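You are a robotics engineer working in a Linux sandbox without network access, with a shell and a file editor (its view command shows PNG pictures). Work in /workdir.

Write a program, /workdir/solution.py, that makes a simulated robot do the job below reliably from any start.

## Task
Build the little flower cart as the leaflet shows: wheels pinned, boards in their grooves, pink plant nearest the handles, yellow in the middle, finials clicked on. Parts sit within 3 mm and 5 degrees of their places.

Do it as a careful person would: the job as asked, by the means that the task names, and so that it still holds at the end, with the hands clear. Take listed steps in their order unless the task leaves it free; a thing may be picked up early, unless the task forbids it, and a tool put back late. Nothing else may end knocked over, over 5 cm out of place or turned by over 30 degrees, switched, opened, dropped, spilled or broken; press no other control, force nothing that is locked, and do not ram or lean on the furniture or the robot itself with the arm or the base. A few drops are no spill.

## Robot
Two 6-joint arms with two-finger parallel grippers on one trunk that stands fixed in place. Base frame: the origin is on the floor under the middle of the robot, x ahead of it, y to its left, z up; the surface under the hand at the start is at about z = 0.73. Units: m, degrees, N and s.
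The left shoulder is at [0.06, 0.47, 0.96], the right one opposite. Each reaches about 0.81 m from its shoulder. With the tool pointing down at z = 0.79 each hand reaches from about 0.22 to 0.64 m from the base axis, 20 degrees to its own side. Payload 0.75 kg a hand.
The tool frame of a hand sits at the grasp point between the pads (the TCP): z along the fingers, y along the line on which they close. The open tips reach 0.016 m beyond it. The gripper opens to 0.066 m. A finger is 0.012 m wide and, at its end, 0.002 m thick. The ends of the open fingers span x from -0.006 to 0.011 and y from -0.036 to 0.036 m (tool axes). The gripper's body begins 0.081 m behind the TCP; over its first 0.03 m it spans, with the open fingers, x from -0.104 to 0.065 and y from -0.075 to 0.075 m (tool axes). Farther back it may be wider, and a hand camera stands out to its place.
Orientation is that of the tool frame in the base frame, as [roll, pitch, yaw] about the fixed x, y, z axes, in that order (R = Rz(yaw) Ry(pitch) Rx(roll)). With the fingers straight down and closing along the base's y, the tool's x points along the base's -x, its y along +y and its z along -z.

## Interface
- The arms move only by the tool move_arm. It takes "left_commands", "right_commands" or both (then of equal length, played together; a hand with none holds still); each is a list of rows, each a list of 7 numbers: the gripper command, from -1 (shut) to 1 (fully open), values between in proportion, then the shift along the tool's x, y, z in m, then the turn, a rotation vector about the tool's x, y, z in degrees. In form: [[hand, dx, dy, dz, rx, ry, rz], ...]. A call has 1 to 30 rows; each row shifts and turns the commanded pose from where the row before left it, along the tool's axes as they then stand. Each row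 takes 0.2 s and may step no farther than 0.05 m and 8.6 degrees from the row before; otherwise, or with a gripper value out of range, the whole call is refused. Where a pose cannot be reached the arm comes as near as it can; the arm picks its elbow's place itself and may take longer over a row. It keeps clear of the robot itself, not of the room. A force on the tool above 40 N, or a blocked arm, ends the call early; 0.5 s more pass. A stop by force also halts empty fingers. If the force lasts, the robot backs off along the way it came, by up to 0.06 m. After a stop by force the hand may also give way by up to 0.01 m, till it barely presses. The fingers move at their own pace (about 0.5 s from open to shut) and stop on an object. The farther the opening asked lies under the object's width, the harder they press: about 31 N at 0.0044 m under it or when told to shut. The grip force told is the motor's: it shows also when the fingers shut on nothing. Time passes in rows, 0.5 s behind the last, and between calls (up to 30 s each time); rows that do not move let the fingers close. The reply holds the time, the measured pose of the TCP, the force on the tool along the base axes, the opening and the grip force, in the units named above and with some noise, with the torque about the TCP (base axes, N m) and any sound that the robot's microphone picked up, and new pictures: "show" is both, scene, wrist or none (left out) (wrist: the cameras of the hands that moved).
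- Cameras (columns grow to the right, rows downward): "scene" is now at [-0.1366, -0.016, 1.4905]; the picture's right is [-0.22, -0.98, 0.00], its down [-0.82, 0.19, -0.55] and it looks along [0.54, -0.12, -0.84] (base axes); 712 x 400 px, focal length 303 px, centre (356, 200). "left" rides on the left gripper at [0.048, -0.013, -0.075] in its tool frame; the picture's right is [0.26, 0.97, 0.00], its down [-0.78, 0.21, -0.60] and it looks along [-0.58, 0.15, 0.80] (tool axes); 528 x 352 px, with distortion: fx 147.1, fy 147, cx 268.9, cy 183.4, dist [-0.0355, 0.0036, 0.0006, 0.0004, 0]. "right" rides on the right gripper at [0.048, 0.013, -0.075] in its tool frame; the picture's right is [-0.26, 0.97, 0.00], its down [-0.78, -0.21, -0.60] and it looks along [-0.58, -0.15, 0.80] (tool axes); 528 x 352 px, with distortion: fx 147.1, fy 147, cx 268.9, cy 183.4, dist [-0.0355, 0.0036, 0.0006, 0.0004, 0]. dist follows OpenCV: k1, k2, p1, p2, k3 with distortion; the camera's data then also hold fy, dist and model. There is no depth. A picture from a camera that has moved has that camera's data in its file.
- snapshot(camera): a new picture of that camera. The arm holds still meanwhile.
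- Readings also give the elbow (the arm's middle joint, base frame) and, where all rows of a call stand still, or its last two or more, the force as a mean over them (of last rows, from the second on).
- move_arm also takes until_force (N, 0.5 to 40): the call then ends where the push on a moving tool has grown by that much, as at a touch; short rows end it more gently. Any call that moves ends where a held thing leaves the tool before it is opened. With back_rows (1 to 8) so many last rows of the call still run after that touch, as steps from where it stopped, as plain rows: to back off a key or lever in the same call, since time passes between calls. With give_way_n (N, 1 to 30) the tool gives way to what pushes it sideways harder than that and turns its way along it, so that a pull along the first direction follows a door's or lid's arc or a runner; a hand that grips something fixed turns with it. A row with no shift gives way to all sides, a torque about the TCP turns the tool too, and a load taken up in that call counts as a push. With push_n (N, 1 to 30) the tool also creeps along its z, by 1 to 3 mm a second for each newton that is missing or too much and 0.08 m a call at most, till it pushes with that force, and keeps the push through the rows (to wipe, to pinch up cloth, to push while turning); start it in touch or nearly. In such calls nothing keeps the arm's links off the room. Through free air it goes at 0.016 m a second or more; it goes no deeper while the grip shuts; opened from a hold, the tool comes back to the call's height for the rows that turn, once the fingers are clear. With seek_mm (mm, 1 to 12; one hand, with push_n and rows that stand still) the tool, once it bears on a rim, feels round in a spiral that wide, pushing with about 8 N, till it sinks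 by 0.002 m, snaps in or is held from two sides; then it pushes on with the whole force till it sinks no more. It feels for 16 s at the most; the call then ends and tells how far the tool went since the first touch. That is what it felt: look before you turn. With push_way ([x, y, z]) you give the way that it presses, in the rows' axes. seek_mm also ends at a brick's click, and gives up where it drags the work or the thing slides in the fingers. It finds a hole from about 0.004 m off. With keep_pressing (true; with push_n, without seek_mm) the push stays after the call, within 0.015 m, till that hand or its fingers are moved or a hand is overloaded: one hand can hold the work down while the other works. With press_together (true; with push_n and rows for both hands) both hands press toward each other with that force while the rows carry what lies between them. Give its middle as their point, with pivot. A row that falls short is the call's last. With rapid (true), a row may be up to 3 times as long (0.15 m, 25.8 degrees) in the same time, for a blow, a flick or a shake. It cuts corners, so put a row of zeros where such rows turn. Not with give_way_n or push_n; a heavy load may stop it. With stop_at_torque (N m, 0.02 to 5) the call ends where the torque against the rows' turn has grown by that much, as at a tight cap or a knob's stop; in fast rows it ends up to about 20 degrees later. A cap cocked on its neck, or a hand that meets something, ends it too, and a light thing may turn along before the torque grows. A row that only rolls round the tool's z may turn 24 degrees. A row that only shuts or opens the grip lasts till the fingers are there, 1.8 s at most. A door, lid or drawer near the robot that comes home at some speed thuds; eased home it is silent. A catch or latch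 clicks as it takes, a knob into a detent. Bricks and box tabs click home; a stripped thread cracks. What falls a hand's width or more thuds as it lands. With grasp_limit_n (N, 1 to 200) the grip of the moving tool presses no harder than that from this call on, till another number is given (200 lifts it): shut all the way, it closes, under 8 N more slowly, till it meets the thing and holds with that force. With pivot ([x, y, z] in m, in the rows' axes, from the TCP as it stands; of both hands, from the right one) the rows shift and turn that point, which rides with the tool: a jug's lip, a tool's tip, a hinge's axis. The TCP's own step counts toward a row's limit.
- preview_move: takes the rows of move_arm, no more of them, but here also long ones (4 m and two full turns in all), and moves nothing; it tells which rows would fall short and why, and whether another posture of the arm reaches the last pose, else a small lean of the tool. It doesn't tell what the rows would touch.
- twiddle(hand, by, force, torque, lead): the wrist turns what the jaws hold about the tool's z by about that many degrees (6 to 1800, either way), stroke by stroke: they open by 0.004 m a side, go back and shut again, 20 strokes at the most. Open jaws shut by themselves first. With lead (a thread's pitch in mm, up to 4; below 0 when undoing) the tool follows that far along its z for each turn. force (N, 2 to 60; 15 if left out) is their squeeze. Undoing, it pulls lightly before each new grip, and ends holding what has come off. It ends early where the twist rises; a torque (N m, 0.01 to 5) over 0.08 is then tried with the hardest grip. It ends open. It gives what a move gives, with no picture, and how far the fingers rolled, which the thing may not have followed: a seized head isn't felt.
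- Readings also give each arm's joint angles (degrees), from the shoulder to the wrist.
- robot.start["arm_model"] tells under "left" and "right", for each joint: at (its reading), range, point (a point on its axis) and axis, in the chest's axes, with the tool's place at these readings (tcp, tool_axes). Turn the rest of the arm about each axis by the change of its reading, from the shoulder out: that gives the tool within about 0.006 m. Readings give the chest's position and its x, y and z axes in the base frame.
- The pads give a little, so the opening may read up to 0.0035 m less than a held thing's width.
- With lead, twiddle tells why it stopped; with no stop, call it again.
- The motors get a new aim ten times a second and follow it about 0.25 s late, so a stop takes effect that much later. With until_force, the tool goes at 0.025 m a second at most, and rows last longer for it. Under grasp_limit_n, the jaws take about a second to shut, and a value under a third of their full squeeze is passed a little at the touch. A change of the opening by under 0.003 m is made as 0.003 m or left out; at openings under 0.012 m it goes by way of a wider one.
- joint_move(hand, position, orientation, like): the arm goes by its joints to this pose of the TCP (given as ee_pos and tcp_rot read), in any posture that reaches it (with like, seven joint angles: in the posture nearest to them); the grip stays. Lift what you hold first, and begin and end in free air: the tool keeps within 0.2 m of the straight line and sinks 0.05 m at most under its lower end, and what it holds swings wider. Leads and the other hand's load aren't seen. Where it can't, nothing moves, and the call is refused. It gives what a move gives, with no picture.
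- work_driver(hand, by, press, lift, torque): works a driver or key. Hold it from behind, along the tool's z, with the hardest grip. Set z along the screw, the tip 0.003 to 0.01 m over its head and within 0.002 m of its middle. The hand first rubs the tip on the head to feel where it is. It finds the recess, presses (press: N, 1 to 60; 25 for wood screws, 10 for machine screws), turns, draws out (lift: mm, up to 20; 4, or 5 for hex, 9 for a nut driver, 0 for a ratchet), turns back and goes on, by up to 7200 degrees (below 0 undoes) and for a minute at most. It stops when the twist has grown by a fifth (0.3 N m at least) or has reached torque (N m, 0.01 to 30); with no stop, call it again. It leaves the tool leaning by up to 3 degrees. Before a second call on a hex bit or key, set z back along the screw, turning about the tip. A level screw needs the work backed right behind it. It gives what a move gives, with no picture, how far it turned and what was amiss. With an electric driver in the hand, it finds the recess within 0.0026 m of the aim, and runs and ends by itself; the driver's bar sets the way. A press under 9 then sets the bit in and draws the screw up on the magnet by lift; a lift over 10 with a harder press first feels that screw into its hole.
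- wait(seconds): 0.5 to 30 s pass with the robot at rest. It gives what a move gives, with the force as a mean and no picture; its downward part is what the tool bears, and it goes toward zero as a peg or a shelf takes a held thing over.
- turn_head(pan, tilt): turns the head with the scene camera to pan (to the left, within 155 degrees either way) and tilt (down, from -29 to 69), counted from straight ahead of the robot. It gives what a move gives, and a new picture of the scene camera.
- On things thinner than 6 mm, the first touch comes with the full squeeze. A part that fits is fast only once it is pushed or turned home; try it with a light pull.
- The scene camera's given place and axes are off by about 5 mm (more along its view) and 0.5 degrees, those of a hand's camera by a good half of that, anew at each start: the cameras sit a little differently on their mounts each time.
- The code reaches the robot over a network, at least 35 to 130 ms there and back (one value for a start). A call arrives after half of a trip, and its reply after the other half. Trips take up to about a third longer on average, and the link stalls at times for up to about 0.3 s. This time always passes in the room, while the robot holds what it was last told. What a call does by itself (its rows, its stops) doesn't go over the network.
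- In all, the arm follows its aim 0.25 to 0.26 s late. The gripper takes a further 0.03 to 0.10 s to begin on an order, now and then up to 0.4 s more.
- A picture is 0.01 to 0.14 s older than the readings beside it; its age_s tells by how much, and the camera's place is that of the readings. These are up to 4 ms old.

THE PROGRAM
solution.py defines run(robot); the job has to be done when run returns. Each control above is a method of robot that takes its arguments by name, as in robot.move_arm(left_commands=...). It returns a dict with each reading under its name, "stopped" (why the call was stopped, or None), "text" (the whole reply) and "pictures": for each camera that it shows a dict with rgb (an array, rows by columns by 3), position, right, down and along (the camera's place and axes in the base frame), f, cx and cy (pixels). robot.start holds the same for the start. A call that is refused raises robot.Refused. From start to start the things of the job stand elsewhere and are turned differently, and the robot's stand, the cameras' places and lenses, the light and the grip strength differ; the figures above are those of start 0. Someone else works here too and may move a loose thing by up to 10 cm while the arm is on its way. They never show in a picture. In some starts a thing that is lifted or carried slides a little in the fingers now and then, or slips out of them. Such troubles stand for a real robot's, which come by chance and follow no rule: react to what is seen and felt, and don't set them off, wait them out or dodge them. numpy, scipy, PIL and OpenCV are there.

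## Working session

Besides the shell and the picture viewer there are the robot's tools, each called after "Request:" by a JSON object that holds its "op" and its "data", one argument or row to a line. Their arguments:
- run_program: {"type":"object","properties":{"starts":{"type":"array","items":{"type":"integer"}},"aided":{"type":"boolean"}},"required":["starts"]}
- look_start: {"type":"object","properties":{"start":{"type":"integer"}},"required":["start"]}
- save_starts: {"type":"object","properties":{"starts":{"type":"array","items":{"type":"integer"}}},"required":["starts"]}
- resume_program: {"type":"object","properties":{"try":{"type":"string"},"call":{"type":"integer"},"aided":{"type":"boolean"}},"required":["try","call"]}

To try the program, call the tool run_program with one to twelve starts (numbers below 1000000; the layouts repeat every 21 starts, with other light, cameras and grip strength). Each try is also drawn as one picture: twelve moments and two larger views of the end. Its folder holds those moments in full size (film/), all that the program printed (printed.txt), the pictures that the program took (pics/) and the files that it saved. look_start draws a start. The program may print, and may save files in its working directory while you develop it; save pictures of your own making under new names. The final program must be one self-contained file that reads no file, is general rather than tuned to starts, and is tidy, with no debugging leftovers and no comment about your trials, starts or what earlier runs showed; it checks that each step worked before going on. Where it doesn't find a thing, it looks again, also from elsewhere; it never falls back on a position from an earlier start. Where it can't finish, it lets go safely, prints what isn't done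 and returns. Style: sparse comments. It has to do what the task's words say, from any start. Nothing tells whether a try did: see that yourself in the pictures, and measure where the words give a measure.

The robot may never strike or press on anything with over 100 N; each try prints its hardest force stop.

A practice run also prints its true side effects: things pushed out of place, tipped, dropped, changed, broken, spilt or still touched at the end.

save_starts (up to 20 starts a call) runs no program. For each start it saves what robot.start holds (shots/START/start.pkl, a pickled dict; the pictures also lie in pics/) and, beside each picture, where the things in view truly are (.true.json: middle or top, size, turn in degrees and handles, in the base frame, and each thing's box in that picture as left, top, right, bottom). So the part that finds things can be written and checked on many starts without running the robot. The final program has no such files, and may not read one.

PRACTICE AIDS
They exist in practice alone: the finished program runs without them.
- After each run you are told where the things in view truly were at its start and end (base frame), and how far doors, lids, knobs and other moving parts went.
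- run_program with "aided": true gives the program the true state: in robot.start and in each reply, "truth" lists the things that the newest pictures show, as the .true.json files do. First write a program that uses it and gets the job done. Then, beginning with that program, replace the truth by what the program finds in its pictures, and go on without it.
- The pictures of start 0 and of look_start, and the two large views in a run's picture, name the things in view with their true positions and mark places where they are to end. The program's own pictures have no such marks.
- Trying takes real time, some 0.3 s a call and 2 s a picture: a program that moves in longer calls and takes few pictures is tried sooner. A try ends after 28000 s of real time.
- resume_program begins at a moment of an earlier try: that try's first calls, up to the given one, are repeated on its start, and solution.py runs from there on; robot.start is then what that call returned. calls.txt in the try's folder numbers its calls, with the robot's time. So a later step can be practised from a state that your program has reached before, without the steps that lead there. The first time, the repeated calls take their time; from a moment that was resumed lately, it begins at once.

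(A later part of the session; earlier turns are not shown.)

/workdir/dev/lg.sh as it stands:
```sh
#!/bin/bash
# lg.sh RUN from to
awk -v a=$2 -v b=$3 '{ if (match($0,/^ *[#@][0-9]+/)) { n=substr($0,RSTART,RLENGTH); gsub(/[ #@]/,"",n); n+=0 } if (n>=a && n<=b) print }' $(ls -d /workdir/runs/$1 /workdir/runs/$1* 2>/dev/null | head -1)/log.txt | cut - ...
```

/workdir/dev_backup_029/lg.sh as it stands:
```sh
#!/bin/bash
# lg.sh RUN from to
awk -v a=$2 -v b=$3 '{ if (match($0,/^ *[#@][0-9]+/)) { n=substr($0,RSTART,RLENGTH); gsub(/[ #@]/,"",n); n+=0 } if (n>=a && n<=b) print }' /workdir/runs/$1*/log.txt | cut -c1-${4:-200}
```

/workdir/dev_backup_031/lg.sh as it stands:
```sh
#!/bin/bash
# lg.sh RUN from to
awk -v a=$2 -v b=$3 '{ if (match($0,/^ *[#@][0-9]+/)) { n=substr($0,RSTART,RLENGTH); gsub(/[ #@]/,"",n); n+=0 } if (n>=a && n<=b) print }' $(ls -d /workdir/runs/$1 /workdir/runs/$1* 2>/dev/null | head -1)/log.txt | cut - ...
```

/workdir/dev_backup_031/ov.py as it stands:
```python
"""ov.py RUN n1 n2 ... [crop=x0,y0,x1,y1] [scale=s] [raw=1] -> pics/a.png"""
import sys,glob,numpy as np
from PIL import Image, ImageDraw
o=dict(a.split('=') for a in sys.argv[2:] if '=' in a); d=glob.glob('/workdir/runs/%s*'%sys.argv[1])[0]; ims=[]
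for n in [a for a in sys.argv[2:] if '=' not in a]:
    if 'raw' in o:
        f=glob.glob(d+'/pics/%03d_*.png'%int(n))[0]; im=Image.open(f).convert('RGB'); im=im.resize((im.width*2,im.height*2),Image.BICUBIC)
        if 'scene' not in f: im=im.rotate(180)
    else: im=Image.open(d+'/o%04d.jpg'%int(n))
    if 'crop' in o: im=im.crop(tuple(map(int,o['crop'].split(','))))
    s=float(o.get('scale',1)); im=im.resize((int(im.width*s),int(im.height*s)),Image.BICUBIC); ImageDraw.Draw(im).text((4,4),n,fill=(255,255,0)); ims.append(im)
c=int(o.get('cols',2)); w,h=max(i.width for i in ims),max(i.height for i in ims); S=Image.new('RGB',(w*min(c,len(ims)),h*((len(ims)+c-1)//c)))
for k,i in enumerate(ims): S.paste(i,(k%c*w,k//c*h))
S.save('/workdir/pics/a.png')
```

View /workdir/pics/a.png

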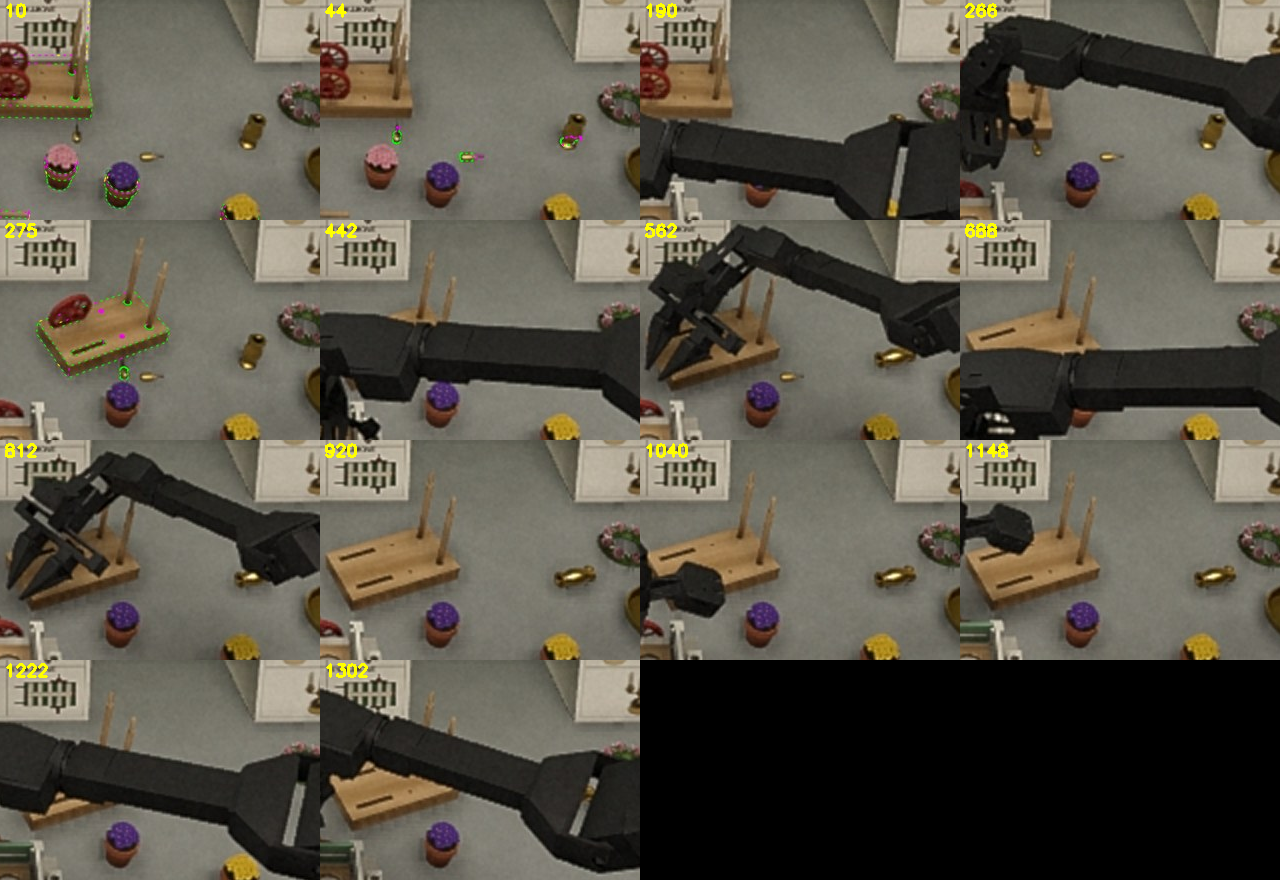

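```bash
cd /workdir && dev/lg.sh 032_start3 280 362 200 | grep -v "measure\|touch"; echo ...; dev/lg.sh 032_start3 440 520 200| grep -v "measure\|touch"; cat dev/30_shapes.py | grep -n "BEYOND\|PLINTH\|PALM" 
```

```text
#280 419s find linch pin [525.7 -236.8 735.7 | 179.9 90.0 -4.1]
  @280 right: f0.95 wheelR 0.89/224~0.7 purple 0.71/58~1.1 pole 0.91/83~0.7 !wheel 0.15/146~0.6 ; linch 0.79/16~0.2 ; (linch 0.56)
#280 419s TAKE linch pin right cost 0.3 g21 skew 0 [525.7 -236.8 735.7 | 179.9 90.0 -4.1] tilt 2 2
  @286 right: f0.91 wheelR 0.98/118~0.7 yellow 0.55/11~0.3 purple 0.60/62~0.4 pole 0.97/32~0.7 pole 1.00/45~0.7 ; linch 0.93/23~0.2 ; (linch 0.58)
#296 438s gap 10.6
  @291 right: f0.82 wheelR 0.96/125~0.1 purple 0.53/42~0.2 pole 0.86/15~0.1 pole 0.99/35~0.1 ; linch 0.87/31~0.2 ; (linch 0.63)
  @306 right: wheelR 0.67/7~0.9 chassi 0.81/20~1.3 pink 0.89/67~0.4 yellow 0.76/39~0.6 ; linch 0.74/27~0.1 ;
  @325 right: f1.00 wheelR 0.95/22~0.2 chassi 0.92/18~0.3 pink 0.81/68~0.1 yellow 0.76/59~0.1 !wheel 0.03/11~0.2 ; linch 0.73/24~2.6 ;
#325 467s TAKE wheel rack right cost 0.8 g308 skew 0 [594.7 -213.9 730.0 | 0.0 -0.0 -66.6] tilt 0 0
  @330 right: f0.84 {no 0.66>0.68} wheelR 0.78/182~0.7 boardR 0.92/41~0.8 !canopy 0.17/25~0.7 chassi 0.60/37~0.6 pink 0.89/18~0.6 purple 0.79/45~0.6 !wheel 0.13/73~0.8 pole 0.81/25~0.6 !side 0.18/10~0
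  @335 right: f0.91 {no 0.63>0.66} wheelR 0.70/220~0.2 boardR 0.96/37~0.6 !canopy 0.26/25~0.5 chassi 0.41/41~0.4 pink 0.78/9~0.3 purple 0.79/55~0.3 !wheel 0.09/58~0.2 pole 0.78/17~0.2 side 0.44/9~0.5 
  @361 right: f0.87 {no 0.62>0.63} wheelR 0.75/198~5.4 boardR 0.89/46~0.8 chassi 0.68/67~0.5 purple 0.63/85~0.2 !wheel 0.14/85~6.1 pole 0.58/14~5.7 side 0.47/16~0.8 side 0.66/18~0.8 tail 0.67/10~0.8 ;
#361 503s TAKE wheel right cost 0.7 g1 skew 8 [571.4 -109.9 781.9 | 90.7 -0.0 -67.6] tilt 13 0
...
#441 597s RELEASED wheel [[0.1,0.7,-0.2],[0.1,0.7,-0.3]] [40.1 -61.5 38.8 | -179.3 -89.6 -90.5]
#441 597s STEP 4 cpu 51
  @442 scene: (wheel 0.00) (board 0.67) (canopy 0.70) (chassi 0.31) (pink 0.66) (yellow 0.56) (purple 0.45) (finial 0.35) (finial 0.00) (linch 0.00) (linch 0.16)
#448 609s find linch pin [509.0 -276.1 735.7 | -179.7 90.0 -89.7]
  @448 right: f1.00 wheelR 0.85/152~2.1 yellow 0.71/47~0.9 purple 0.78/91~1.2 !wheel 0.14/17~2.2 pole 0.93/39~1.7 ; linch 0.89/20~0.2 ; (linch 0.56)
#448 609s TAKE linch pin right cost 0.4 g21 skew 0 [361.7 -202.2 735.7 | 40.0 -90.0 0.0] tilt 2 2
  @454 right: f0.99 wheelR 0.99/104~0.4 chassi 0.97/16~1.1 pink 0.79/64~0.4 yellow 0.84/64~0.4 purple 0.58/6~0.4 wheel 0.60/32~1.1 ; linch 0.88/23~0.3 ; (linch 0.62)
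#464 661s gap 10.6
  @460 right: f0.99 wheelR 0.99/103~0.1 chassi 0.85/9~0.1 pink 0.90/65~0.2 yellow 0.69/30~0.2 wheel 0.73/16~0.1 ; linch 0.94/31~0.1 ; (linch 0.66)
  @472 right: wheelR 0.93/123~1.1 canopy 0.89/90~2.2 chassi 0.74/11~1.2 yellow 0.69/100~0.6 purple 0.75/41~0.8 ; linch 0.82/28~0.0 ;
  @488 right: f0.86 wheelR 0.89/151~0.5 canopy 0.84/12~0.5 chassi 0.98/33~0.2 yellow 0.62/75~0.2 purple 0.67/43~0.2 wheel 0.54/11~0.3 ; linch 0.92/21~4.6 ;
#488 686s TAKE linch pin right cost 4.7 g2 skew 0 [398.0 -282.5 735.7 | 139.9 -90.0 0.0] tilt 42 48
  @494 right: f0.94 wheelR 0.95/71~1.5 pink 0.76/80~1.0 yellow 0.95/38~0.6 purple 0.84/97~1.3 ; linch 0.93/25~0.4 ; (linch 0.52)
#502 734s gap 10.3
  @499 right: f0.98 wheelR 1.00/34~0.2 pink 0.80/105~0.1 yellow 0.91/38~0.1 purple 0.80/103~0.2 ; linch 0.86/32~0.2 ; (linch 0.56)
#514 761s watch 2 146
  @511 right: boardR 0.99/25~1.6 canopy 0.89/218~1.7 chassi 0.89/274~1.0 !wheel 0.24/179~0.4 wheel 0.66/19~1.1 ; {no 0.64>0.73} linch 0.64/28~0.4 ;
  @516 right: {no 0.60>0.60} chassi 0.85/288~0.0 !wheel 0.20/179~0.0 wheel 0.75/20~0.1 ; {no 0.54>0.71} linch 0.54/28~0.1 ;
  @518 left: chassi 0.74/390~1.1 !wheel 0.38/82~1.0 !wheel 0.00/0~1.1 ; linch 0.71/24~0.5 ;
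78:PALM_BOXES = [((-24, 28), (-75, 75), (-103, -81)), ((-104, -24), (-28, 28), (-138, -96)), ((28, 65), (-32, 32), (-110, -72))]
79:PALM = Shape([*(box(BLACK, *sides, edges=False) for sides in PALM_BOXES), box(BLACK, (15, 28), (-70, 70), (-81, -73), edges=False),
82:BEYOND = Shape([box(UNKNOWN, (200, 900), (s * 520, s * 900), (730, 850)) for s in (-1, 1.25)])
83:PLINTH = Shape([box(BLACK, (-300, 183), (-650, 650), (0, 96), edges=False)])
```

```bash
cd /workdir && grep -n "TRUTH\|TAKE\|STEP\|RECOVER\|STOP\|SOUND" runs/032_start10/log.txt | cut -c1-150 | tail -32 | head -22; n=$(grep "STEP 16" runs/032_start10/log.txt | sed 's/#\([0-9]*\).*/\1/'); dev/lg.sh 032_start10 $n $((n+175)) 170 | tail -32
```

```text
202:#741 879s TAKE side board left cost 0.2 g0 skew 0 [543.5 304.9 754.9 | 0.3 -0.0 -86.7] tilt 0 0
235:#860 1009s STEP 9 cpu 71
237:#861 1009s TAKE pink plant right cost 0.5 g2 skew 0 [319.7 -280.3 730.0 | -0.0 0.0 40.0] tilt 15 15
255:#940 1111s STEP 10 cpu 75
257:#941 1111s TAKE yellow plant right cost 0.1 g0 skew 0 [354.8 -184.2 730.1 | 0.0 0.0 7.1] tilt 0 0
273:#999 1169s STEP 11 cpu 80
275:#1000 1169s TAKE purple plant right cost 0.0 g0 skew 0 [495.7 -293.0 730.1 | 0.0 0.0 -1.3] tilt 0 0
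276:#1005 1178s TRUTH purple potted plant [478.,-197.,766.] 146.0
278:#1005 1178s RECOVER the purple plant is not where it was
283:#1017 1205s TAKE purple plant right cost 0.0 g0 skew 0 [479.8 -194.8 730.0 | 0.0 -0.0 -0.0] tilt 0 0
304:#1094 1299s STEP 12 cpu 89
306:#1095 1299s TAKE pole right cost 0.8 g4 skew 0 [633.4 -342.2 736.1 | 0.0 -0.0 -104.1] tilt 30 30
327:#1176 1389s STEP 13 cpu 93
329:#1177 1389s TAKE pole right cost 0.0 g0 skew 0 [575.0 -327.5 736.1 | -0.0 -0.1 -104.2] tilt 0 0
350:#1257 1485s STEP 14 cpu 98
352:#1258 1485s TAKE canopy left cost 4.8 g316 skew -26 [719.0 188.7 730.0 | -0.0 -0.0 90.1] tilt 30 30
357:#1290 1528s TAKE canopy left cost 3.4 g214 skew -14 [686.7 211.4 730.0 | -0.0 -0.0 96.0] tilt 20 15
378:#1362 1614s STEP 15 cpu 106
382:#1368 1624s TAKE finial left cost 1.8 g3 skew 0 [490.1 483.8 738.6 | -0.0 81.0 -76.9] tilt 41 40
403:#1429 1698s STEP 16 cpu 111
405:#1430 1698s TAKE finial left cost 4.3 g16 skew 0 [318.3 237.4 738.6 | 0.0 -81.0 -39.8] tilt 19 64
444:#1528 1798s RECOVER the finial sticks
  @1523 right: {no 0.59>0.60} chassi 0.59/133~0.4 canopy 0.48/124~0.2 !pink 0.05/3~0.3 !yellow 0.09/5~0.3 purple 0.46/17~0.3 wheel 0.96/4~0.3 pole 0.73/56~0.4 wheel 0.77/
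#1523 1793s touch [[-0.2,-0.3,-5.6]] 
#1528 1798s RECOVER the finial sticks
  @1537 scene: (wheel 0.70) (board 0.70) (chassi 0.16)
  @1538 scene: (wheel 0.70) (board 0.71) (chassi 0.17)
#1546 1846s watch 2 143
  @1543 left: wheelR 0.94/109~2.2 boardR 1.00/53~2.0 canopy 0.97/264~0.6 ; finial 0.72/28~0.1 ;
  @1548 left: !chassi 0.00/0~0.2 canopy 0.97/256~0.4 !pink 0.00/0~0.2 !yellow 0.00/0~0.2 !purple 0.00/0~0.2 !wheel 0.00/0~0.3 pole 0.51/6~0.2 !wheel 1.00/0~0.2 !pole 0.00
  @1550 right: {no 0.61>0.62} chassi 0.63/134~1.0 canopy 0.52/122~0.8 !pink 0.09/3~0.9 !yellow 0.11/5~0.9 !purple 0.20/18~0.9 wheel 0.96/4~0.9 pole 0.69/65~0.8 wheel 0.82
#1550 1848s measure [[2.5,-2.6,12.]] doubt 0.77
  @1554 left: !chassi 0.00/0~0.2 canopy 0.96/353~0.4 !pink 0.00/0~0.2 !yellow 0.00/0~0.2 !purple 0.00/0~0.2 !wheel 0.00/0~0.2 !pole 0.00/1~0.2 !wheel 1.00/2~0.2 !pole 0.0
  @1556 right: {no 0.62>0.62} chassi 0.64/135~0.2 canopy 0.53/121~0.1 !pink 0.05/3~0.2 !yellow 0.14/5~0.2 !purple 0.11/18~0.2 wheel 0.96/4~0.2 pole 0.76/65~0.2 wheel 0.82
#1556 1853s measure [[-0.4,1.3,4.1]] doubt 0.67
  @1569 left: !chassi 0.00/0~0.4 canopy 0.96/351~0.5 !pink 0.00/0~0.4 !yellow 0.00/0~0.4 !purple 0.00/0~0.3 !wheel 0.00/0~0.5 !pole 0.00/0~0.4 !wheel 1.00/2~0.4 !pole 0.0
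  @1571 right: {no 0.59>0.60} chassi 0.62/131~0.2 canopy 0.49/123~0.0 !pink 0.02/3~0.2 !yellow 0.15/5~0.1 !purple 0.20/18~0.1 wheel 0.96/4~0.2 pole 0.68/55~0.2 wheel 0.81
#1571 1865s touch [[-0.3,-0.4,-5.8]] 
  @1574 left: !chassi 0.00/0~0.6 canopy 0.96/341~1.3 !pink 0.00/0~0.8 !yellow 0.00/0~0.8 !purple 0.00/0~0.8 !wheel 0.00/0~0.8 !pole 0.00/0~0.9 !wheel 1.00/2~0.9 !pole 0.0
  @1576 right: {no 0.61>0.60} chassi 0.62/131~0.6 canopy 0.52/121~0.3 !pink 0.09/3~0.5 !yellow 0.12/5~0.4 !purple 0.12/18~0.4 wheel 0.96/4~0.4 pole 0.73/55~0.4 wheel 0.86
#1576 1869s touch [[-0.1,-0.4,-5.9]] 
  @1580 left: !chassi 0.00/0~0.4 canopy 0.96/348~1.0 !pink 0.00/0~0.6 !yellow 0.00/0~0.6 !purple 0.00/0~0.7 !wheel 0.00/0~0.6 !pole 0.00/0~0.8 !wheel 1.00/2~0.8 !pole 0.0
  @1582 right: {no 0.62>0.62} chassi 0.66/129~0.6 canopy 0.52/115~0.3 !pink 0.09/3~0.4 !yellow 0.14/5~0.5 !purple 0.21/17~0.5 wheel 0.96/4~0.6 pole 0.68/55~0.5 wheel 0.81
#1582 1874s touch [[0.,-0.3,-5.7]] 
  @1586 left: !chassi 0.00/0~0.9 canopy 0.96/353~1.2 !pink 0.00/0~1.0 !yellow 0.00/0~1.0 !purple 0.00/0~1.0 !wheel 0.00/0~0.9 !pole 0.00/0~1.0 !wheel 1.00/2~1.0 !pole 0.0
  @1588 right: {no 0.60>0.60} chassi 0.65/129~0.5 canopy 0.50/122~0.3 !pink 0.12/3~0.4 !yellow 0.11/5~0.4 !purple 0.06/18~0.5 wheel 1.00/4~0.4 pole 0.66/55~0.5 wheel 0.82
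#1588 1878s touch [[0.1,-0.4,-5.8]] 
  @1592 left: !chassi 0.00/0~0.5 canopy 0.96/345~1.1 !pink 0.00/0~0.6 !yellow 0.00/0~0.7 !purple 0.00/0~0.7 !wheel 0.00/0~0.7 !pole 0.00/0~0.8 !wheel 1.00/2~0.8 !pole 0.0
  @1594 right: {no 0.63>0.62} chassi 0.67/130~0.6 canopy 0.55/118~0.5 !pink 0.10/3~0.5 !yellow 0.06/5~0.5 !purple 0.17/18~0.6 wheel 0.96/3~0.6 pole 0.69/56~0.7 wheel 0.81
#1594 1883s touch [[0.2,-0.2,-5.7]] 
  @1597 left: !chassi 0.00/0~0.5 canopy 0.97/345~1.0 !pink 0.00/0~0.5 !yellow 0.00/0~0.6 !purple 0.00/0~0.7 !wheel 0.00/0~0.7 !pole 0.00/0~0.9 !wheel 1.00/2~0.8 !pole 0.0
  @1599 right: {no 0.63>0.62} chassi 0.67/130~0.5 canopy 0.50/116~0.3 !pink 0.77/3~0.4 !yellow 0.03/5~0.4 !purple 0.22/18~0.5 wheel 1.00/4~0.4 pole 0.74/56~0.5 wheel 0.82
#1599 1887s touch [[0.2,-0.4,-5.8]] 
  @1603 left: !chassi 0.00/0~0.5 canopy 0.96/344~1.2 !pink 0.00/0~0.6 !yellow 0.00/0~0.7 !purple 0.00/0~0.7 !wheel 0.00/0~0.7 !pole 0.00/0~0.8 !wheel 0.92/2~0.8 !pole 0.0
```

```bash
cd /workdir && for r in runs/03[012]_*; do awk -v r=$r '/touch/{t=$4} /RELEASED finial/{printf "%s ", t}' $r/log.txt; done; echo; echo plants; for r in runs/03[012]_*; do awk -v r=$r '/touch/{t=$4} /RELEASED .* plant/{printf "%s ", t}' $r/log.txt; done | sed 's/\[\[[^,]*,[^,]*,//g; s/\]\]//g'; echo; dev/lg.sh 032_start3 1330 1412 170 | grep -v "@"; dev/lg.sh 032_start3 1700 1770 170 | grep -v "@"; grep -n "RECOVER" runs/032_start9/log.txt
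```

```text
[[0.4,-0.,-6.9]] [[-0.3,0.4,-6.6]] [[-0.,0.2,-7.7]] [[-0.5,-0.7,-6.3]] [[-0.3,0.4,-7.]] [[0.1,0.4,-6.5]] [[0.1,-0.3,-6.9]] [[0.5,-0.4,-6.8]] [[0.1,0.1,-6.8]] [[-0.5,-0.3,-6.6]] [[0.1,-0.,-6.8]] [[0.2,-0.1,-6.4]] [[0.4,-0.6,-6.8]] [[-0.2,-0.5,-6.7]] [[0.2,-0.2,-6.7]] [[0.4,0.4,-7.9]] [[0.2,-0.5,-6.7]] [[0.1,-0.5,-6.6]] [[-0.3,-0.4,-6.7]] [[0.3,0.3,-6.9]] [[-0.5,-0.4,-6.5]] [[-0.3,0.5,-6.9]] [[0.3,0.3,-6.7]] [[0.3,0.2,-6.8]] [[0.4,-0.4,-6.5]] [[0.2,-0.6,-7.]] [[-0.,-0.4,-7.6]] [[0.,-0.2,-6.8]] [[-0.,0.1,-6.6]] [[0.1,-0.2,-6.8]] [[0.3,-0.6,-6.3]] 
plants
-7.3 -7. -7. -7.3 -7.4 -7.2 -7.5 -6.7 -7.2 -7.4 -7.3 -7.1 -7.6 -7.6 -7.5 -7.5 -7.7 -7.7 -7.2 -7.5 -7.6 -7. -7.4 -7.8 -7.2 -7.5 -7.6 -7.5 -8.1 -6.9 -7.3 -7.7 -7.2 -6.4 -7.4 -7.1 -7.2 -7.5 -7.2 -7.4 -7.6 -7.6 -7.3 -6.3 -7.5 -7.5 -6.6 -6.5 -7.6 -7.7 -6.9 -7.4 -6.9 -7.5 
#1331 1719s measure [[-1.8,1.1,44.6]] doubt 1.24
#1340 1726s measure [[-0.5,-0.2,3.5]] doubt 1.19
#1356 1739s touch [[-0.6,0.6,-2.5]] 
#1362 1744s touch [[-0.6,0.9,-2.7]] 
#1367 1748s touch [[-0.5,0.7,-3.]] 
#1372 1752s touch [[-0.5,0.8,-3.1]] 
#1377 1756s touch [[-0.3,0.7,-3.2]] 
#1382 1760s touch [[-0.5,0.9,-3.5]] 
#1387 1764s touch [[-0.3,0.9,-3.7]] 
#1392 1769s touch [[-0.6,1.,-3.9]] 
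#1398 1774s touch [[-0.7,1.1,-4.]] 
#1409 1783s RECOVER the purple plant sticks
#1700 2060s RECOVER the purple plant sticks
#1719 2114s watch 2 224
#1723 2116s measure [[-2.,-0.5,42.8]] doubt 1.05
#1732 2124s measure [[0.3,-0.7,2.8]] doubt 0.99
#1742 2132s touch [[1.1,-0.9,-5.9]] 
#1748 2137s touch [[-0.6,0.7,-6.2]] 
#1754 2142s touch [[-0.8,0.7,-6.5]] 
#1768 2167s RELEASED purple plant [[-0.1,0.,0.1]] [52.9 0.0 56.1 | 0.4 1.0 150.0]
#1768 2167s STEP 12 cpu 292
388:#1356 1613s RECOVER the yellow plant sticks
```

```bash
cd /workdir && dev/lg.sh 032_start3 1325 1362 260; ls runs/032_start3/o13[5-9]*; cat dev/30_shapes.py | sed -n 40,83p; python dev/ov.py 032_start3 1354 1356 scale=1
```

```text
#1327 1716s watch 2 220
  @1329 right: chassi 0.72/249~0.1 !pink 0.00/0~0.1 yellow 0.41/5~0.1 !wheel 1.00/0~0.1 wheel 0.71/59~0.2 side 0.62/53~0.2 side 0.86/33~0.1 !tail 0.00/0~0.1 ; {no 0.63>0.63} purple 0.63/70~0.2 ;
  @1331 left: chassi 0.65/268~1.2 pink 0.83/50~1.4 yellow 0.74/15~1.2 !wheel 0.00/0~1.2 !wheel 0.33/39~1.1 side 0.94/122~1.1 side 0.82/20~1.1 tail 0.75/51~1.0 ; {no 0.57>0.78} purple 0.57/13~0.2 ;
#1331 1719s measure [[-1.8,1.1,44.6]] doubt 1.24
  @1338 right: chassi 0.74/207~0.4 !pink 0.00/0~0.3 yellow 0.94/5~0.3 !wheel 1.00/1~0.3 wheel 0.51/79~0.4 side 0.44/96~0.4 side 0.94/49~0.4 !tail 0.00/0~0.3 ; {no 0.62>0.61} purple 0.62/68~0.1 ;
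  @1340 left: chassi 0.62/262~0.3 pink 0.76/53~0.3 yellow 0.54/12~0.2 !wheel 0.00/0~0.3 !wheel 0.32/39~0.3 side 0.94/120~0.2 side 0.76/20~0.3 tail 0.79/62~0.3 ; !purple 0.21/7~0.0 ;
#1340 1726s measure [[-0.5,-0.2,3.5]] doubt 1.19
  @1354 right: {no 0.66>0.66} chassi 0.79/206~0.2 !pink 0.00/0~0.3 yellow 0.88/11~0.2 wheel 0.97/6~0.2 wheel 0.49/98~0.2 !side 0.24/79~0.2 side 0.87/59~0.2 !tail 0.00/0~0.4 ; {no 0.61>0.62} purple 0.61/67~0.2 ;
  @1356 left: chassi 0.59/260~0.1 pink 0.73/54~0.2 yellow 0.56/12~0.1 !wheel 0.00/0~0.1 !wheel 0.36/40~0.0 side 0.94/122~0.1 side 0.87/20~0.2 tail 0.79/61~0.3 ; !purple 0.67/3~0.1 ;
#1356 1739s touch [[-0.6,0.6,-2.5]] 
  @1360 right: {no 0.63>0.63} chassi 0.75/205~0.3 !pink 0.00/0~0.3 yellow 0.85/11~0.1 wheel 0.97/6~0.3 !wheel 0.44/101~0.1 !side 0.24/79~0.1 side 0.89/60~0.1 !tail 0.00/0~0.5 ; {no 0.60>0.67} purple 0.60/69~0.2 ;
  @1362 left: chassi 0.63/260~0.1 pink 0.76/54~0.2 yellow 0.63/11~0.1 !wheel 0.00/0~0.1 wheel 0.40/40~0.1 side 0.95/122~0.2 side 0.83/20~0.2 tail 0.80/62~0.4 ; !purple 0.70/3~0.1 ;
#1362 1744s touch [[-0.6,0.9,-2.7]] 
runs/032_start3/o1354.jpg
runs/032_start3/o1356.jpg
runs/032_start3/o1360.jpg
runs/032_start3/o1362.jpg
runs/032_start3/o1365.jpg
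runs/032_start3/o1367.jpg
runs/032_start3/o1370.jpg
runs/032_start3/o1372.jpg
runs/032_start3/o1375.jpg
runs/032_start3/o1377.jpg
runs/032_start3/o1380.jpg
runs/032_start3/o1382.jpg
runs/032_start3/o1385.jpg
runs/032_start3/o1387.jpg
runs/032_start3/o1390.jpg
runs/032_start3/o1392.jpg
runs/032_start3/o1396.jpg
runs/032_start3/o1398.jpg

def plant(colour):
    soil = [Cone(DARK, (0, 0, 40), (0, 0, 43.5), 20.5)]
    return Shape([*lathe(CLAY, [(0, 16.3), (32, 21.2)]), Cone(CLAY, (0, 0, 32), (0, 0, 43.5), 23, cuts=soil),
                  *lathe(DARK, [(40, 12), (55, 17)], edges=False),
                  *lathe(colour, [(55, 20.5), (63, 18.5), (71, 7)], edges=False)])


def canopy():
    solids = [box(WHITE, (-121, 121), (-9, 9), (33, 49),
                  cuts=[Cone(DARK, (x, 0, 33), (x, 0, 49), 3.6) for x in (-109, 109)])]
    for s, k in itertools.product((-1, 1), range(11)):
        colour, xs = (GREEN, WHITE)[k % 2], (22 * k - 121, 22 * k - 99)
        slope = pose((0, 0, 41.3 * MM), rz(90 - 90 * s) @ rx(-25.5))
        solids += [box(colour, xs, (9, 61), (-2, 0), T=slope), box(colour, xs, (s * 53, s * 55), (0, 15), edges=False)]
    return Shape(solids)


def finger(s):
    """In the tool's axes, with the jaws shut."""
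    sections = [(16, -1.65, 8.45, -0.1, 1.74), (-36, -20.7, 18.6, 5.24, 24.8), (-44, -23, 26, 6, 25.5),
                (-58, -25, 28, 7, 27), (-81, -23, 22, 8, 27)]
    sections = [(z, x0, x1, s * y0, s * y1) for z, x0, x1, y0, y1 in sections]
    return Shape([Block(BLACK, a, b, edges=a[0] > 0) for a, b in zip(sections, sections[1:])])


CHASSIS, WHEEL, CANOPY = chassis(), wheel(), canopy()
SIDE_BOARD, TAIL_BOARD = board(86), board(38)
PLANTS = {'pink': plant(PINK), 'yellow': plant(YELLOW), 'purple': plant(PURPLE)}
PIN = Shape([Cone(BRASS, (0, 0, -18.5), (0, 0, -15), 0.6, 2, edges=False), *lathe(BRASS, [(-15, 2), (0, 2), (0, 5.7), (14.8, 5.7), (16.5, 4.1)])])
POLE = Shape(lathe(WOOD, [(0, 5), (130, 5), (130, 3.2), (150.5, 3.2), (154, 1.6)]))
FINIAL = Shape([Ball(RED, (0, 0, 3), 9.2), Cone(RED, (0, 0, -12), (0, 0, -2), 6.8)])
BOARD_RACK = Shape([box(WOOD, (-97.5, 97.5), (-65, 65), (0, 18), cuts=[
    box(DARK, (-half, half), (y - 3.5, y + 3.5), (6, 18)) for y, half in ((-50, 87), (0, 87), (50, 39))])])
WHEEL_RACK = Shape([box(WOOD, (-90, 90), (-50, 50), (0, 27), cuts=[hole for y in (-30, 30) for hole in (
    box(DARK, (-75, -15), (y - 4.5, y + 4.5), (6, 27)), Cone(DARK, (15, y, 6), (15, y, 27), 2.8), Cone(DARK, (65, y, 6), (65, y, 27), 5.6))])])
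LEAFLET = Shape([box(WHITE, (0, 3), (-210, 210), (0, 297), T=pose(R=ry(26)))])
FINGERS = finger(-1), finger(1)
PALM_BOXES = [((-24, 28), (-75, 75), (-103, -81)), ((-104, -24), (-28, 28), (-138, -96)), ((28, 65), (-32, 32), (-110, -72))]
PALM = Shape([*(box(BLACK, *sides, edges=False) for sides in PALM_BOXES), box(BLACK, (15, 28), (-70, 70), (-81, -73), edges=False),
              Cone(BLACK, (0, 0, -103), (0, 0, -225), 42, edges=False)])
LINK = Shape([Cone(BLACK, (0, 0, -30), (0, 0, 330), 42, edges=False)])
BEYOND = Shape([box(UNKNOWN, (200, 900), (s * 520, s * 900), (730, 850)) for s in (-1, 1.25)])
PLINTH = Shape([box(BLACK, (-300, 183), (-650, 650), (0, 96), edges=False)])
```

View /workdir/pics/a.png

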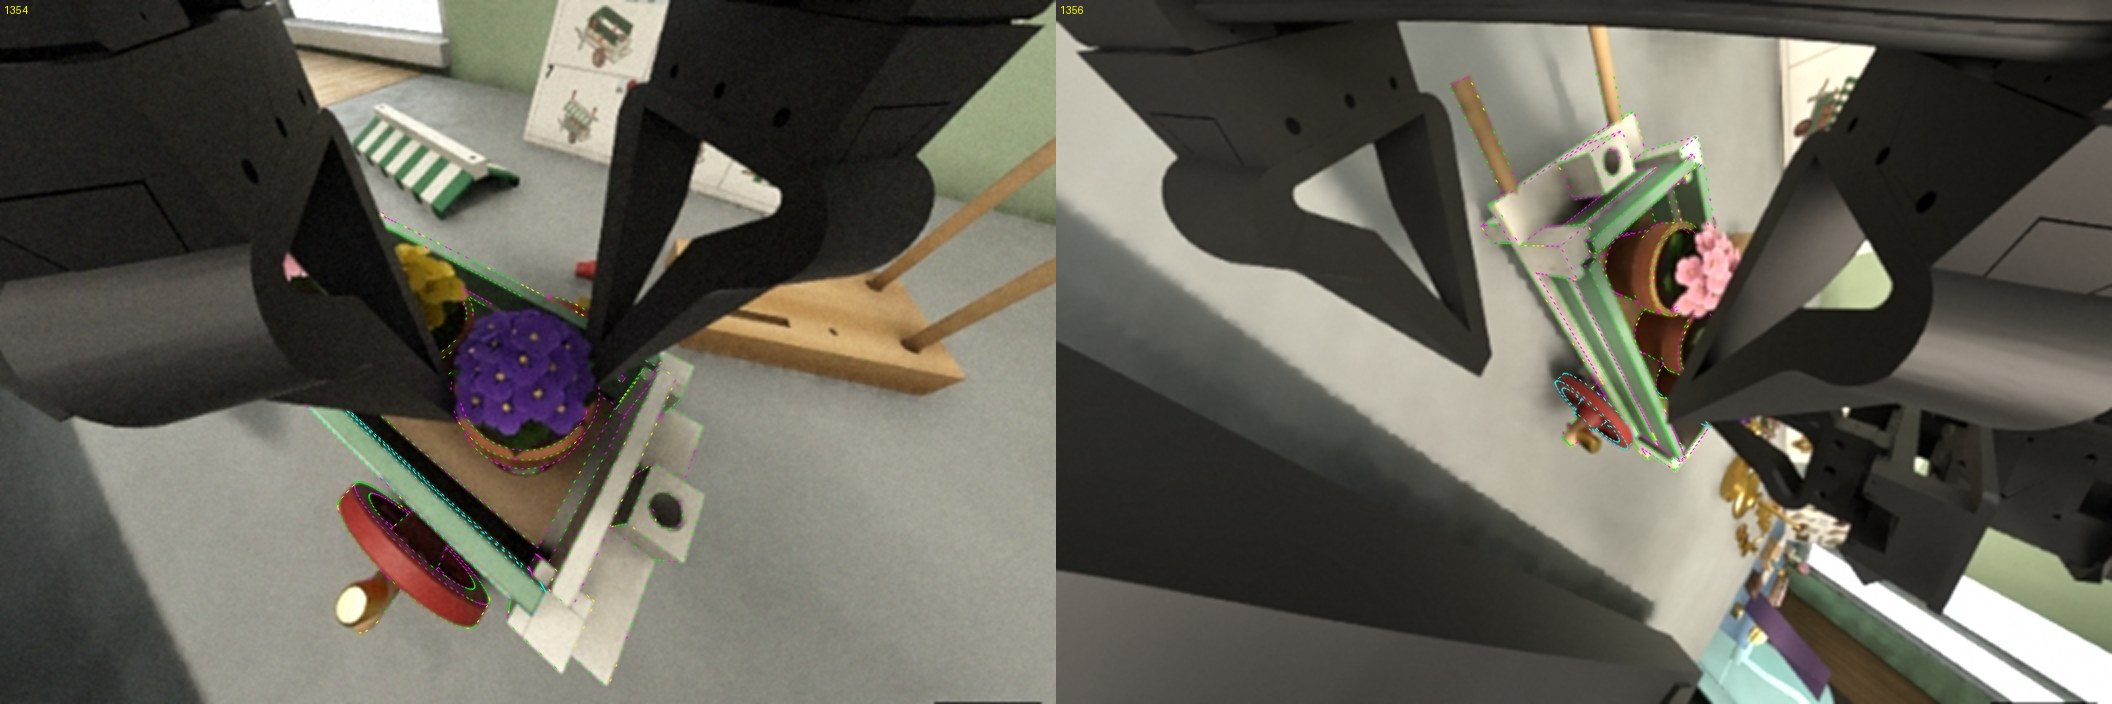

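```bash
cd /workdir && dev/lg.sh 032_start3 1410 1700 170 | grep -v "@" | awk '{printf "%s %s; ", $3,$4}'; echo; echo; dev/lg.sh 032_start9 1270 1440 170 | grep -v "@" | awk '{printf "%s %s %s; ", $1,$3,$4}'; echo; echo; grep -n "TRUTH\|TAKE\|STEP\|RECOVER\|STOP\|find" runs/032_start19/log.txt | cut -c1-150 | sed -n '/STEP 9/,/STEP 10/p'
```

```text
watch 2; measure [[-2.5,0.7,44.5]]; measure [[0.1,-0.3,2.8]]; touch [[-0.8,0.9,-1.1]]; measure [[-1.,1.1,3.3]]; touch [[-0.9,1.5,-1.]]; measure [[1.,-1.9,4.3]]; touch [[0.5,-0.8,-1.3]]; measure [[-0.5,2.3,6.2]]; touch [[0.,1.5,-1.4]]; measure [[-1.5,0.3,3.3]]; touch [[-2.5,1.2,-1.2]]; measure [[1.5,-1.1,4.7]]; touch [[1.6,-0.4,-1.7]]; measure [[-0.1,1.9,2.2]]; touch [[-1.9,2.3,-1.6]]; measure [[-0.5,-2.8,5.2]]; touch [[-0.8,2.,-1.8]]; measure [[2.9,-0.8,3.2]]; touch [[2.5,0.4,-2.4]]; touch [[-1.7,2.5,-2.6]]; touch [[-2.,2.5,-2.6]]; touch [[-0.4,1.3,-3.]]; touch [[-0.8,1.,-3.]]; touch [[-0.5,1.1,-3.3]]; touch [[-0.6,1.,-3.5]]; touch [[-0.6,0.9,-3.6]]; touch [[-0.7,1.,-3.9]]; RECOVER the; 

#1277 watch 2; #1281 measure [[1.,-0.8,42.7]]; #1290 measure [[0.7,-0.7,1.4]]; #1301 touch [[-0.2,0.1,-2.3]]; #1308 touch [[-0.3,0.1,-2.3]]; #1315 touch [[-0.4,0.2,-2.7]]; #1320 touch [[-0.4,0.,-2.7]]; #1325 touch [[-0.5,0.1,-2.9]]; #1330 touch [[-0.6,0.2,-3.]]; #1335 touch [[-0.7,0.1,-3.1]]; #1340 touch [[-0.7,0.2,-3.4]]; #1345 touch [[-0.6,0.1,-3.6]]; #1356 RECOVER the; #1375 watch 2; #1379 measure [[-1.2,-1.1,40.7]]; #1388 measure [[-0.5,-0.1,5.7]]; #1403 touch [[0.5,-0.5,-5.2]]; #1409 touch [[0.3,-0.3,-6.9]]; #1422 RELEASED yellow; #1422 STEP 11; #1431 TAKE purple; 

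266:#972 1216s STEP 9 cpu 115
268:#981 1239s find pink plant [301.6 -273.6 746.6 | -0.0 79.0 -149.7]
270:#981 1239s TAKE pink plant right cost 3.9 g7 skew 0 [301.6 -273.6 746.6 | -0.0 79.0 -149.7] tilt 36 55
272:#986 1251s RECOVER the pink plant is not where it was
276:#997 1272s TAKE pink plant right cost 3.8 g7 skew 0 [301.5 -273.7 746.6 | -0.0 79.0 -149.5] tilt 36 55
278:#1003 1283s RECOVER the pink plant is not where it was
282:#1013 1303s TAKE pink plant right cost 3.7 g7 skew 0 [301.4 -273.7 746.6 | -0.0 79.0 -149.3] tilt 36 55
284:#1018 1313s RECOVER the pink plant is not where it was
288:#1028 1333s TAKE pink plant right cost 3.7 g7 skew 0 [301.3 -273.5 746.6 | -0.0 79.0 -149.2] tilt 36 55
290:#1033 1344s RECOVER the pink plant is not where it was
294:#1043 1364s TAKE pink plant right cost 3.7 g7 skew 0 [301.4 -273.5 746.6 | -0.0 79.0 -149.2] tilt 36 55
296:#1048 1374s RECOVER the pink plant is not where it was
300:#1058 1394s TAKE pink plant right cost 3.7 g7 skew 0 [301.4 -273.4 746.6 | -0.0 79.0 -149.2] tilt 36 55
302:#1064 1405s RECOVER the pink plant is not where it was
306:#1074 1425s TAKE pink plant right cost 3.6 g7 skew 0 [301.4 -273.4 746.6 | -0.0 79.0 -149.0] tilt 36 55
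312:#1107 1466s TAKE pink plant right cost 0.6 g2 skew 0 [280.9 -378.5 730.0 | -0.0 -0.0 -20.0] tilt 15 15
333:#1186 1564s STEP 10 cpu 135
```

```bash
cd /workdir && cat dev/ov.py; dev/lg.sh 032_start3 1302 1326 200; dev/lg.sh 032_start3 1712 1768 200 | grep -v left | cut -c1-40,130-200; python dev/ov.py 032_start3 1329 1354 1396 1752 scale=2 crop=420,280,640,500
```

```text
"""ov.py RUN n1 n2 ... [crop=x0,y0,x1,y1] [scale=s] [raw=1] -> pics/a.png"""
import sys,glob,numpy as np
from PIL import Image, ImageDraw
o=dict(a.split('=') for a in sys.argv[2:] if '=' in a); d=glob.glob('/workdir/runs/%s*'%sys.argv[1])[0]; ims=[]
for n in [a for a in sys.argv[2:] if '=' not in a]:
    if 'raw' in o:
        f=glob.glob(d+'/pics/%03d_*.png'%int(n))[0]; im=Image.open(f).convert('RGB'); im=im.resize((im.width*2,im.height*2),Image.BICUBIC)
        if 'scene' not in f: im=im.rotate(180)
    else: im=Image.open(d+'/o%04d.jpg'%int(n))
    if 'crop' in o: im=im.crop(tuple(map(int,o['crop'].split(','))))
    s=float(o.get('scale',1)); im=im.resize((int(im.width*s),int(im.height*s)),Image.BICUBIC); ImageDraw.Draw(im).text((4,4),n,fill=(255,255,0)); ims.append(im)
c=int(o.get('cols',2)); w,h=max(i.width for i in ims),max(i.height for i in ims); S=Image.new('RGB',(w*min(c,len(ims)),h*((len(ims)+c-1)//c)))
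for k,i in enumerate(ims): S.paste(i,(k%c*w,k//c*h))
S.save('/workdir/pics/a.png')
  @1302 scene: (wheel 0.64) (board 0.65) (canopy 0.70) (chassi 0.24) (purple 0.54) (finial 0.35) (finial 0.00)
#1302 1678s TAKE purple plant right cost 0.0 g0 skew 0 [436.6 -213.4 730.2 | -0.0 -0.0 6.4] tilt 0 0
  @1307 right: f0.94 wheelR 0.99/179~0.6 chassi 0.80/56~0.7 purple 0.79/44~0.6 pole 0.66/38~0.6 pole 0.97/45~0.6 ; (purple 0.58)
#1316 1694s gap 44.4
  @1312 right: f0.93 wheelR 0.95/178~0.3 chassi 0.48/29~0.3 purple 0.88/50~0.4 pole 0.77/30~0.3 pole 0.96/35~0.4 ; (purple 0.56)
  @1324 right: wheelR 0.94/114~0.4 canopy 0.96/193~1.0 chassi 0.71/248~0.6 pole 0.91/37~0.3 wheel 0.69/57~0.5 pole 0.74/39~0.4 side 0.68/49~0.6 side 0.94/33~0.6 ; {no 0.64>0.68} purple 0.64/72~0.5 ;
#1719 2114s watch 2 224
  @1715 right: wheelR 0.97/154~0.4 boardeel 0.70/56~0.5 pole 0.96/26~0.5 !side 0.25/63~0.5 side 0.88/46~0.5 ; p
  @1721 right: {no 0.63>0.62} chassi 0.6/73~0.3 side 0.91/44~0.3 tail 0.57/5~0.4 ; purple 0.81/64~0.1 ;
#1723 2116s measure [[-2.,-0.5,42.8]] do
  @1730 right: chassi 0.70/212~0.5 !pink86/70~0.5 !tail 0.89/2~0.5 ; {no 0.66>0.66} purple 0.66/64~0.1 ;
#1732 2124s measure [[0.3,-0.7,2.8]] dou
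  @1740 right: chassi 0.69/208~0.4 !pink0.89/75~0.5 !tail 0.98/3~0.4 ; {no 0.64>0.69} purple 0.64/69~0.2 ;
#1742 2132s touch [[1.1,-0.9,-5.9]] 
  @1746 right: {no 0.66>0.66} chassi 0.645/77~0.3 side 0.91/88~0.5 !tail 0.98/2~0.5 ; {no 0.65>0.65} purple 0.6
#1748 2137s touch [[-0.6,0.7,-6.2]] 
  @1752 right: {no 0.64>0.64} chassi 0.60.44/74~0.1 side 0.88/88~0.2 !tail 0.98/2~0.2 ; purple 0.67/65~0.1 ;
#1754 2142s touch [[-0.8,0.7,-6.5]] 
  @1762 right: f0.95 wheelR 0.97/146~0.43~0.4 purple 0.65/45~0.2 wheel 0.86/17~0.2 pole 0.99/22~0.6 wheel 0.57/
#1768 2167s RELEASED purple plant [[-0.1
#1768 2167s STEP 12 cpu 292
```

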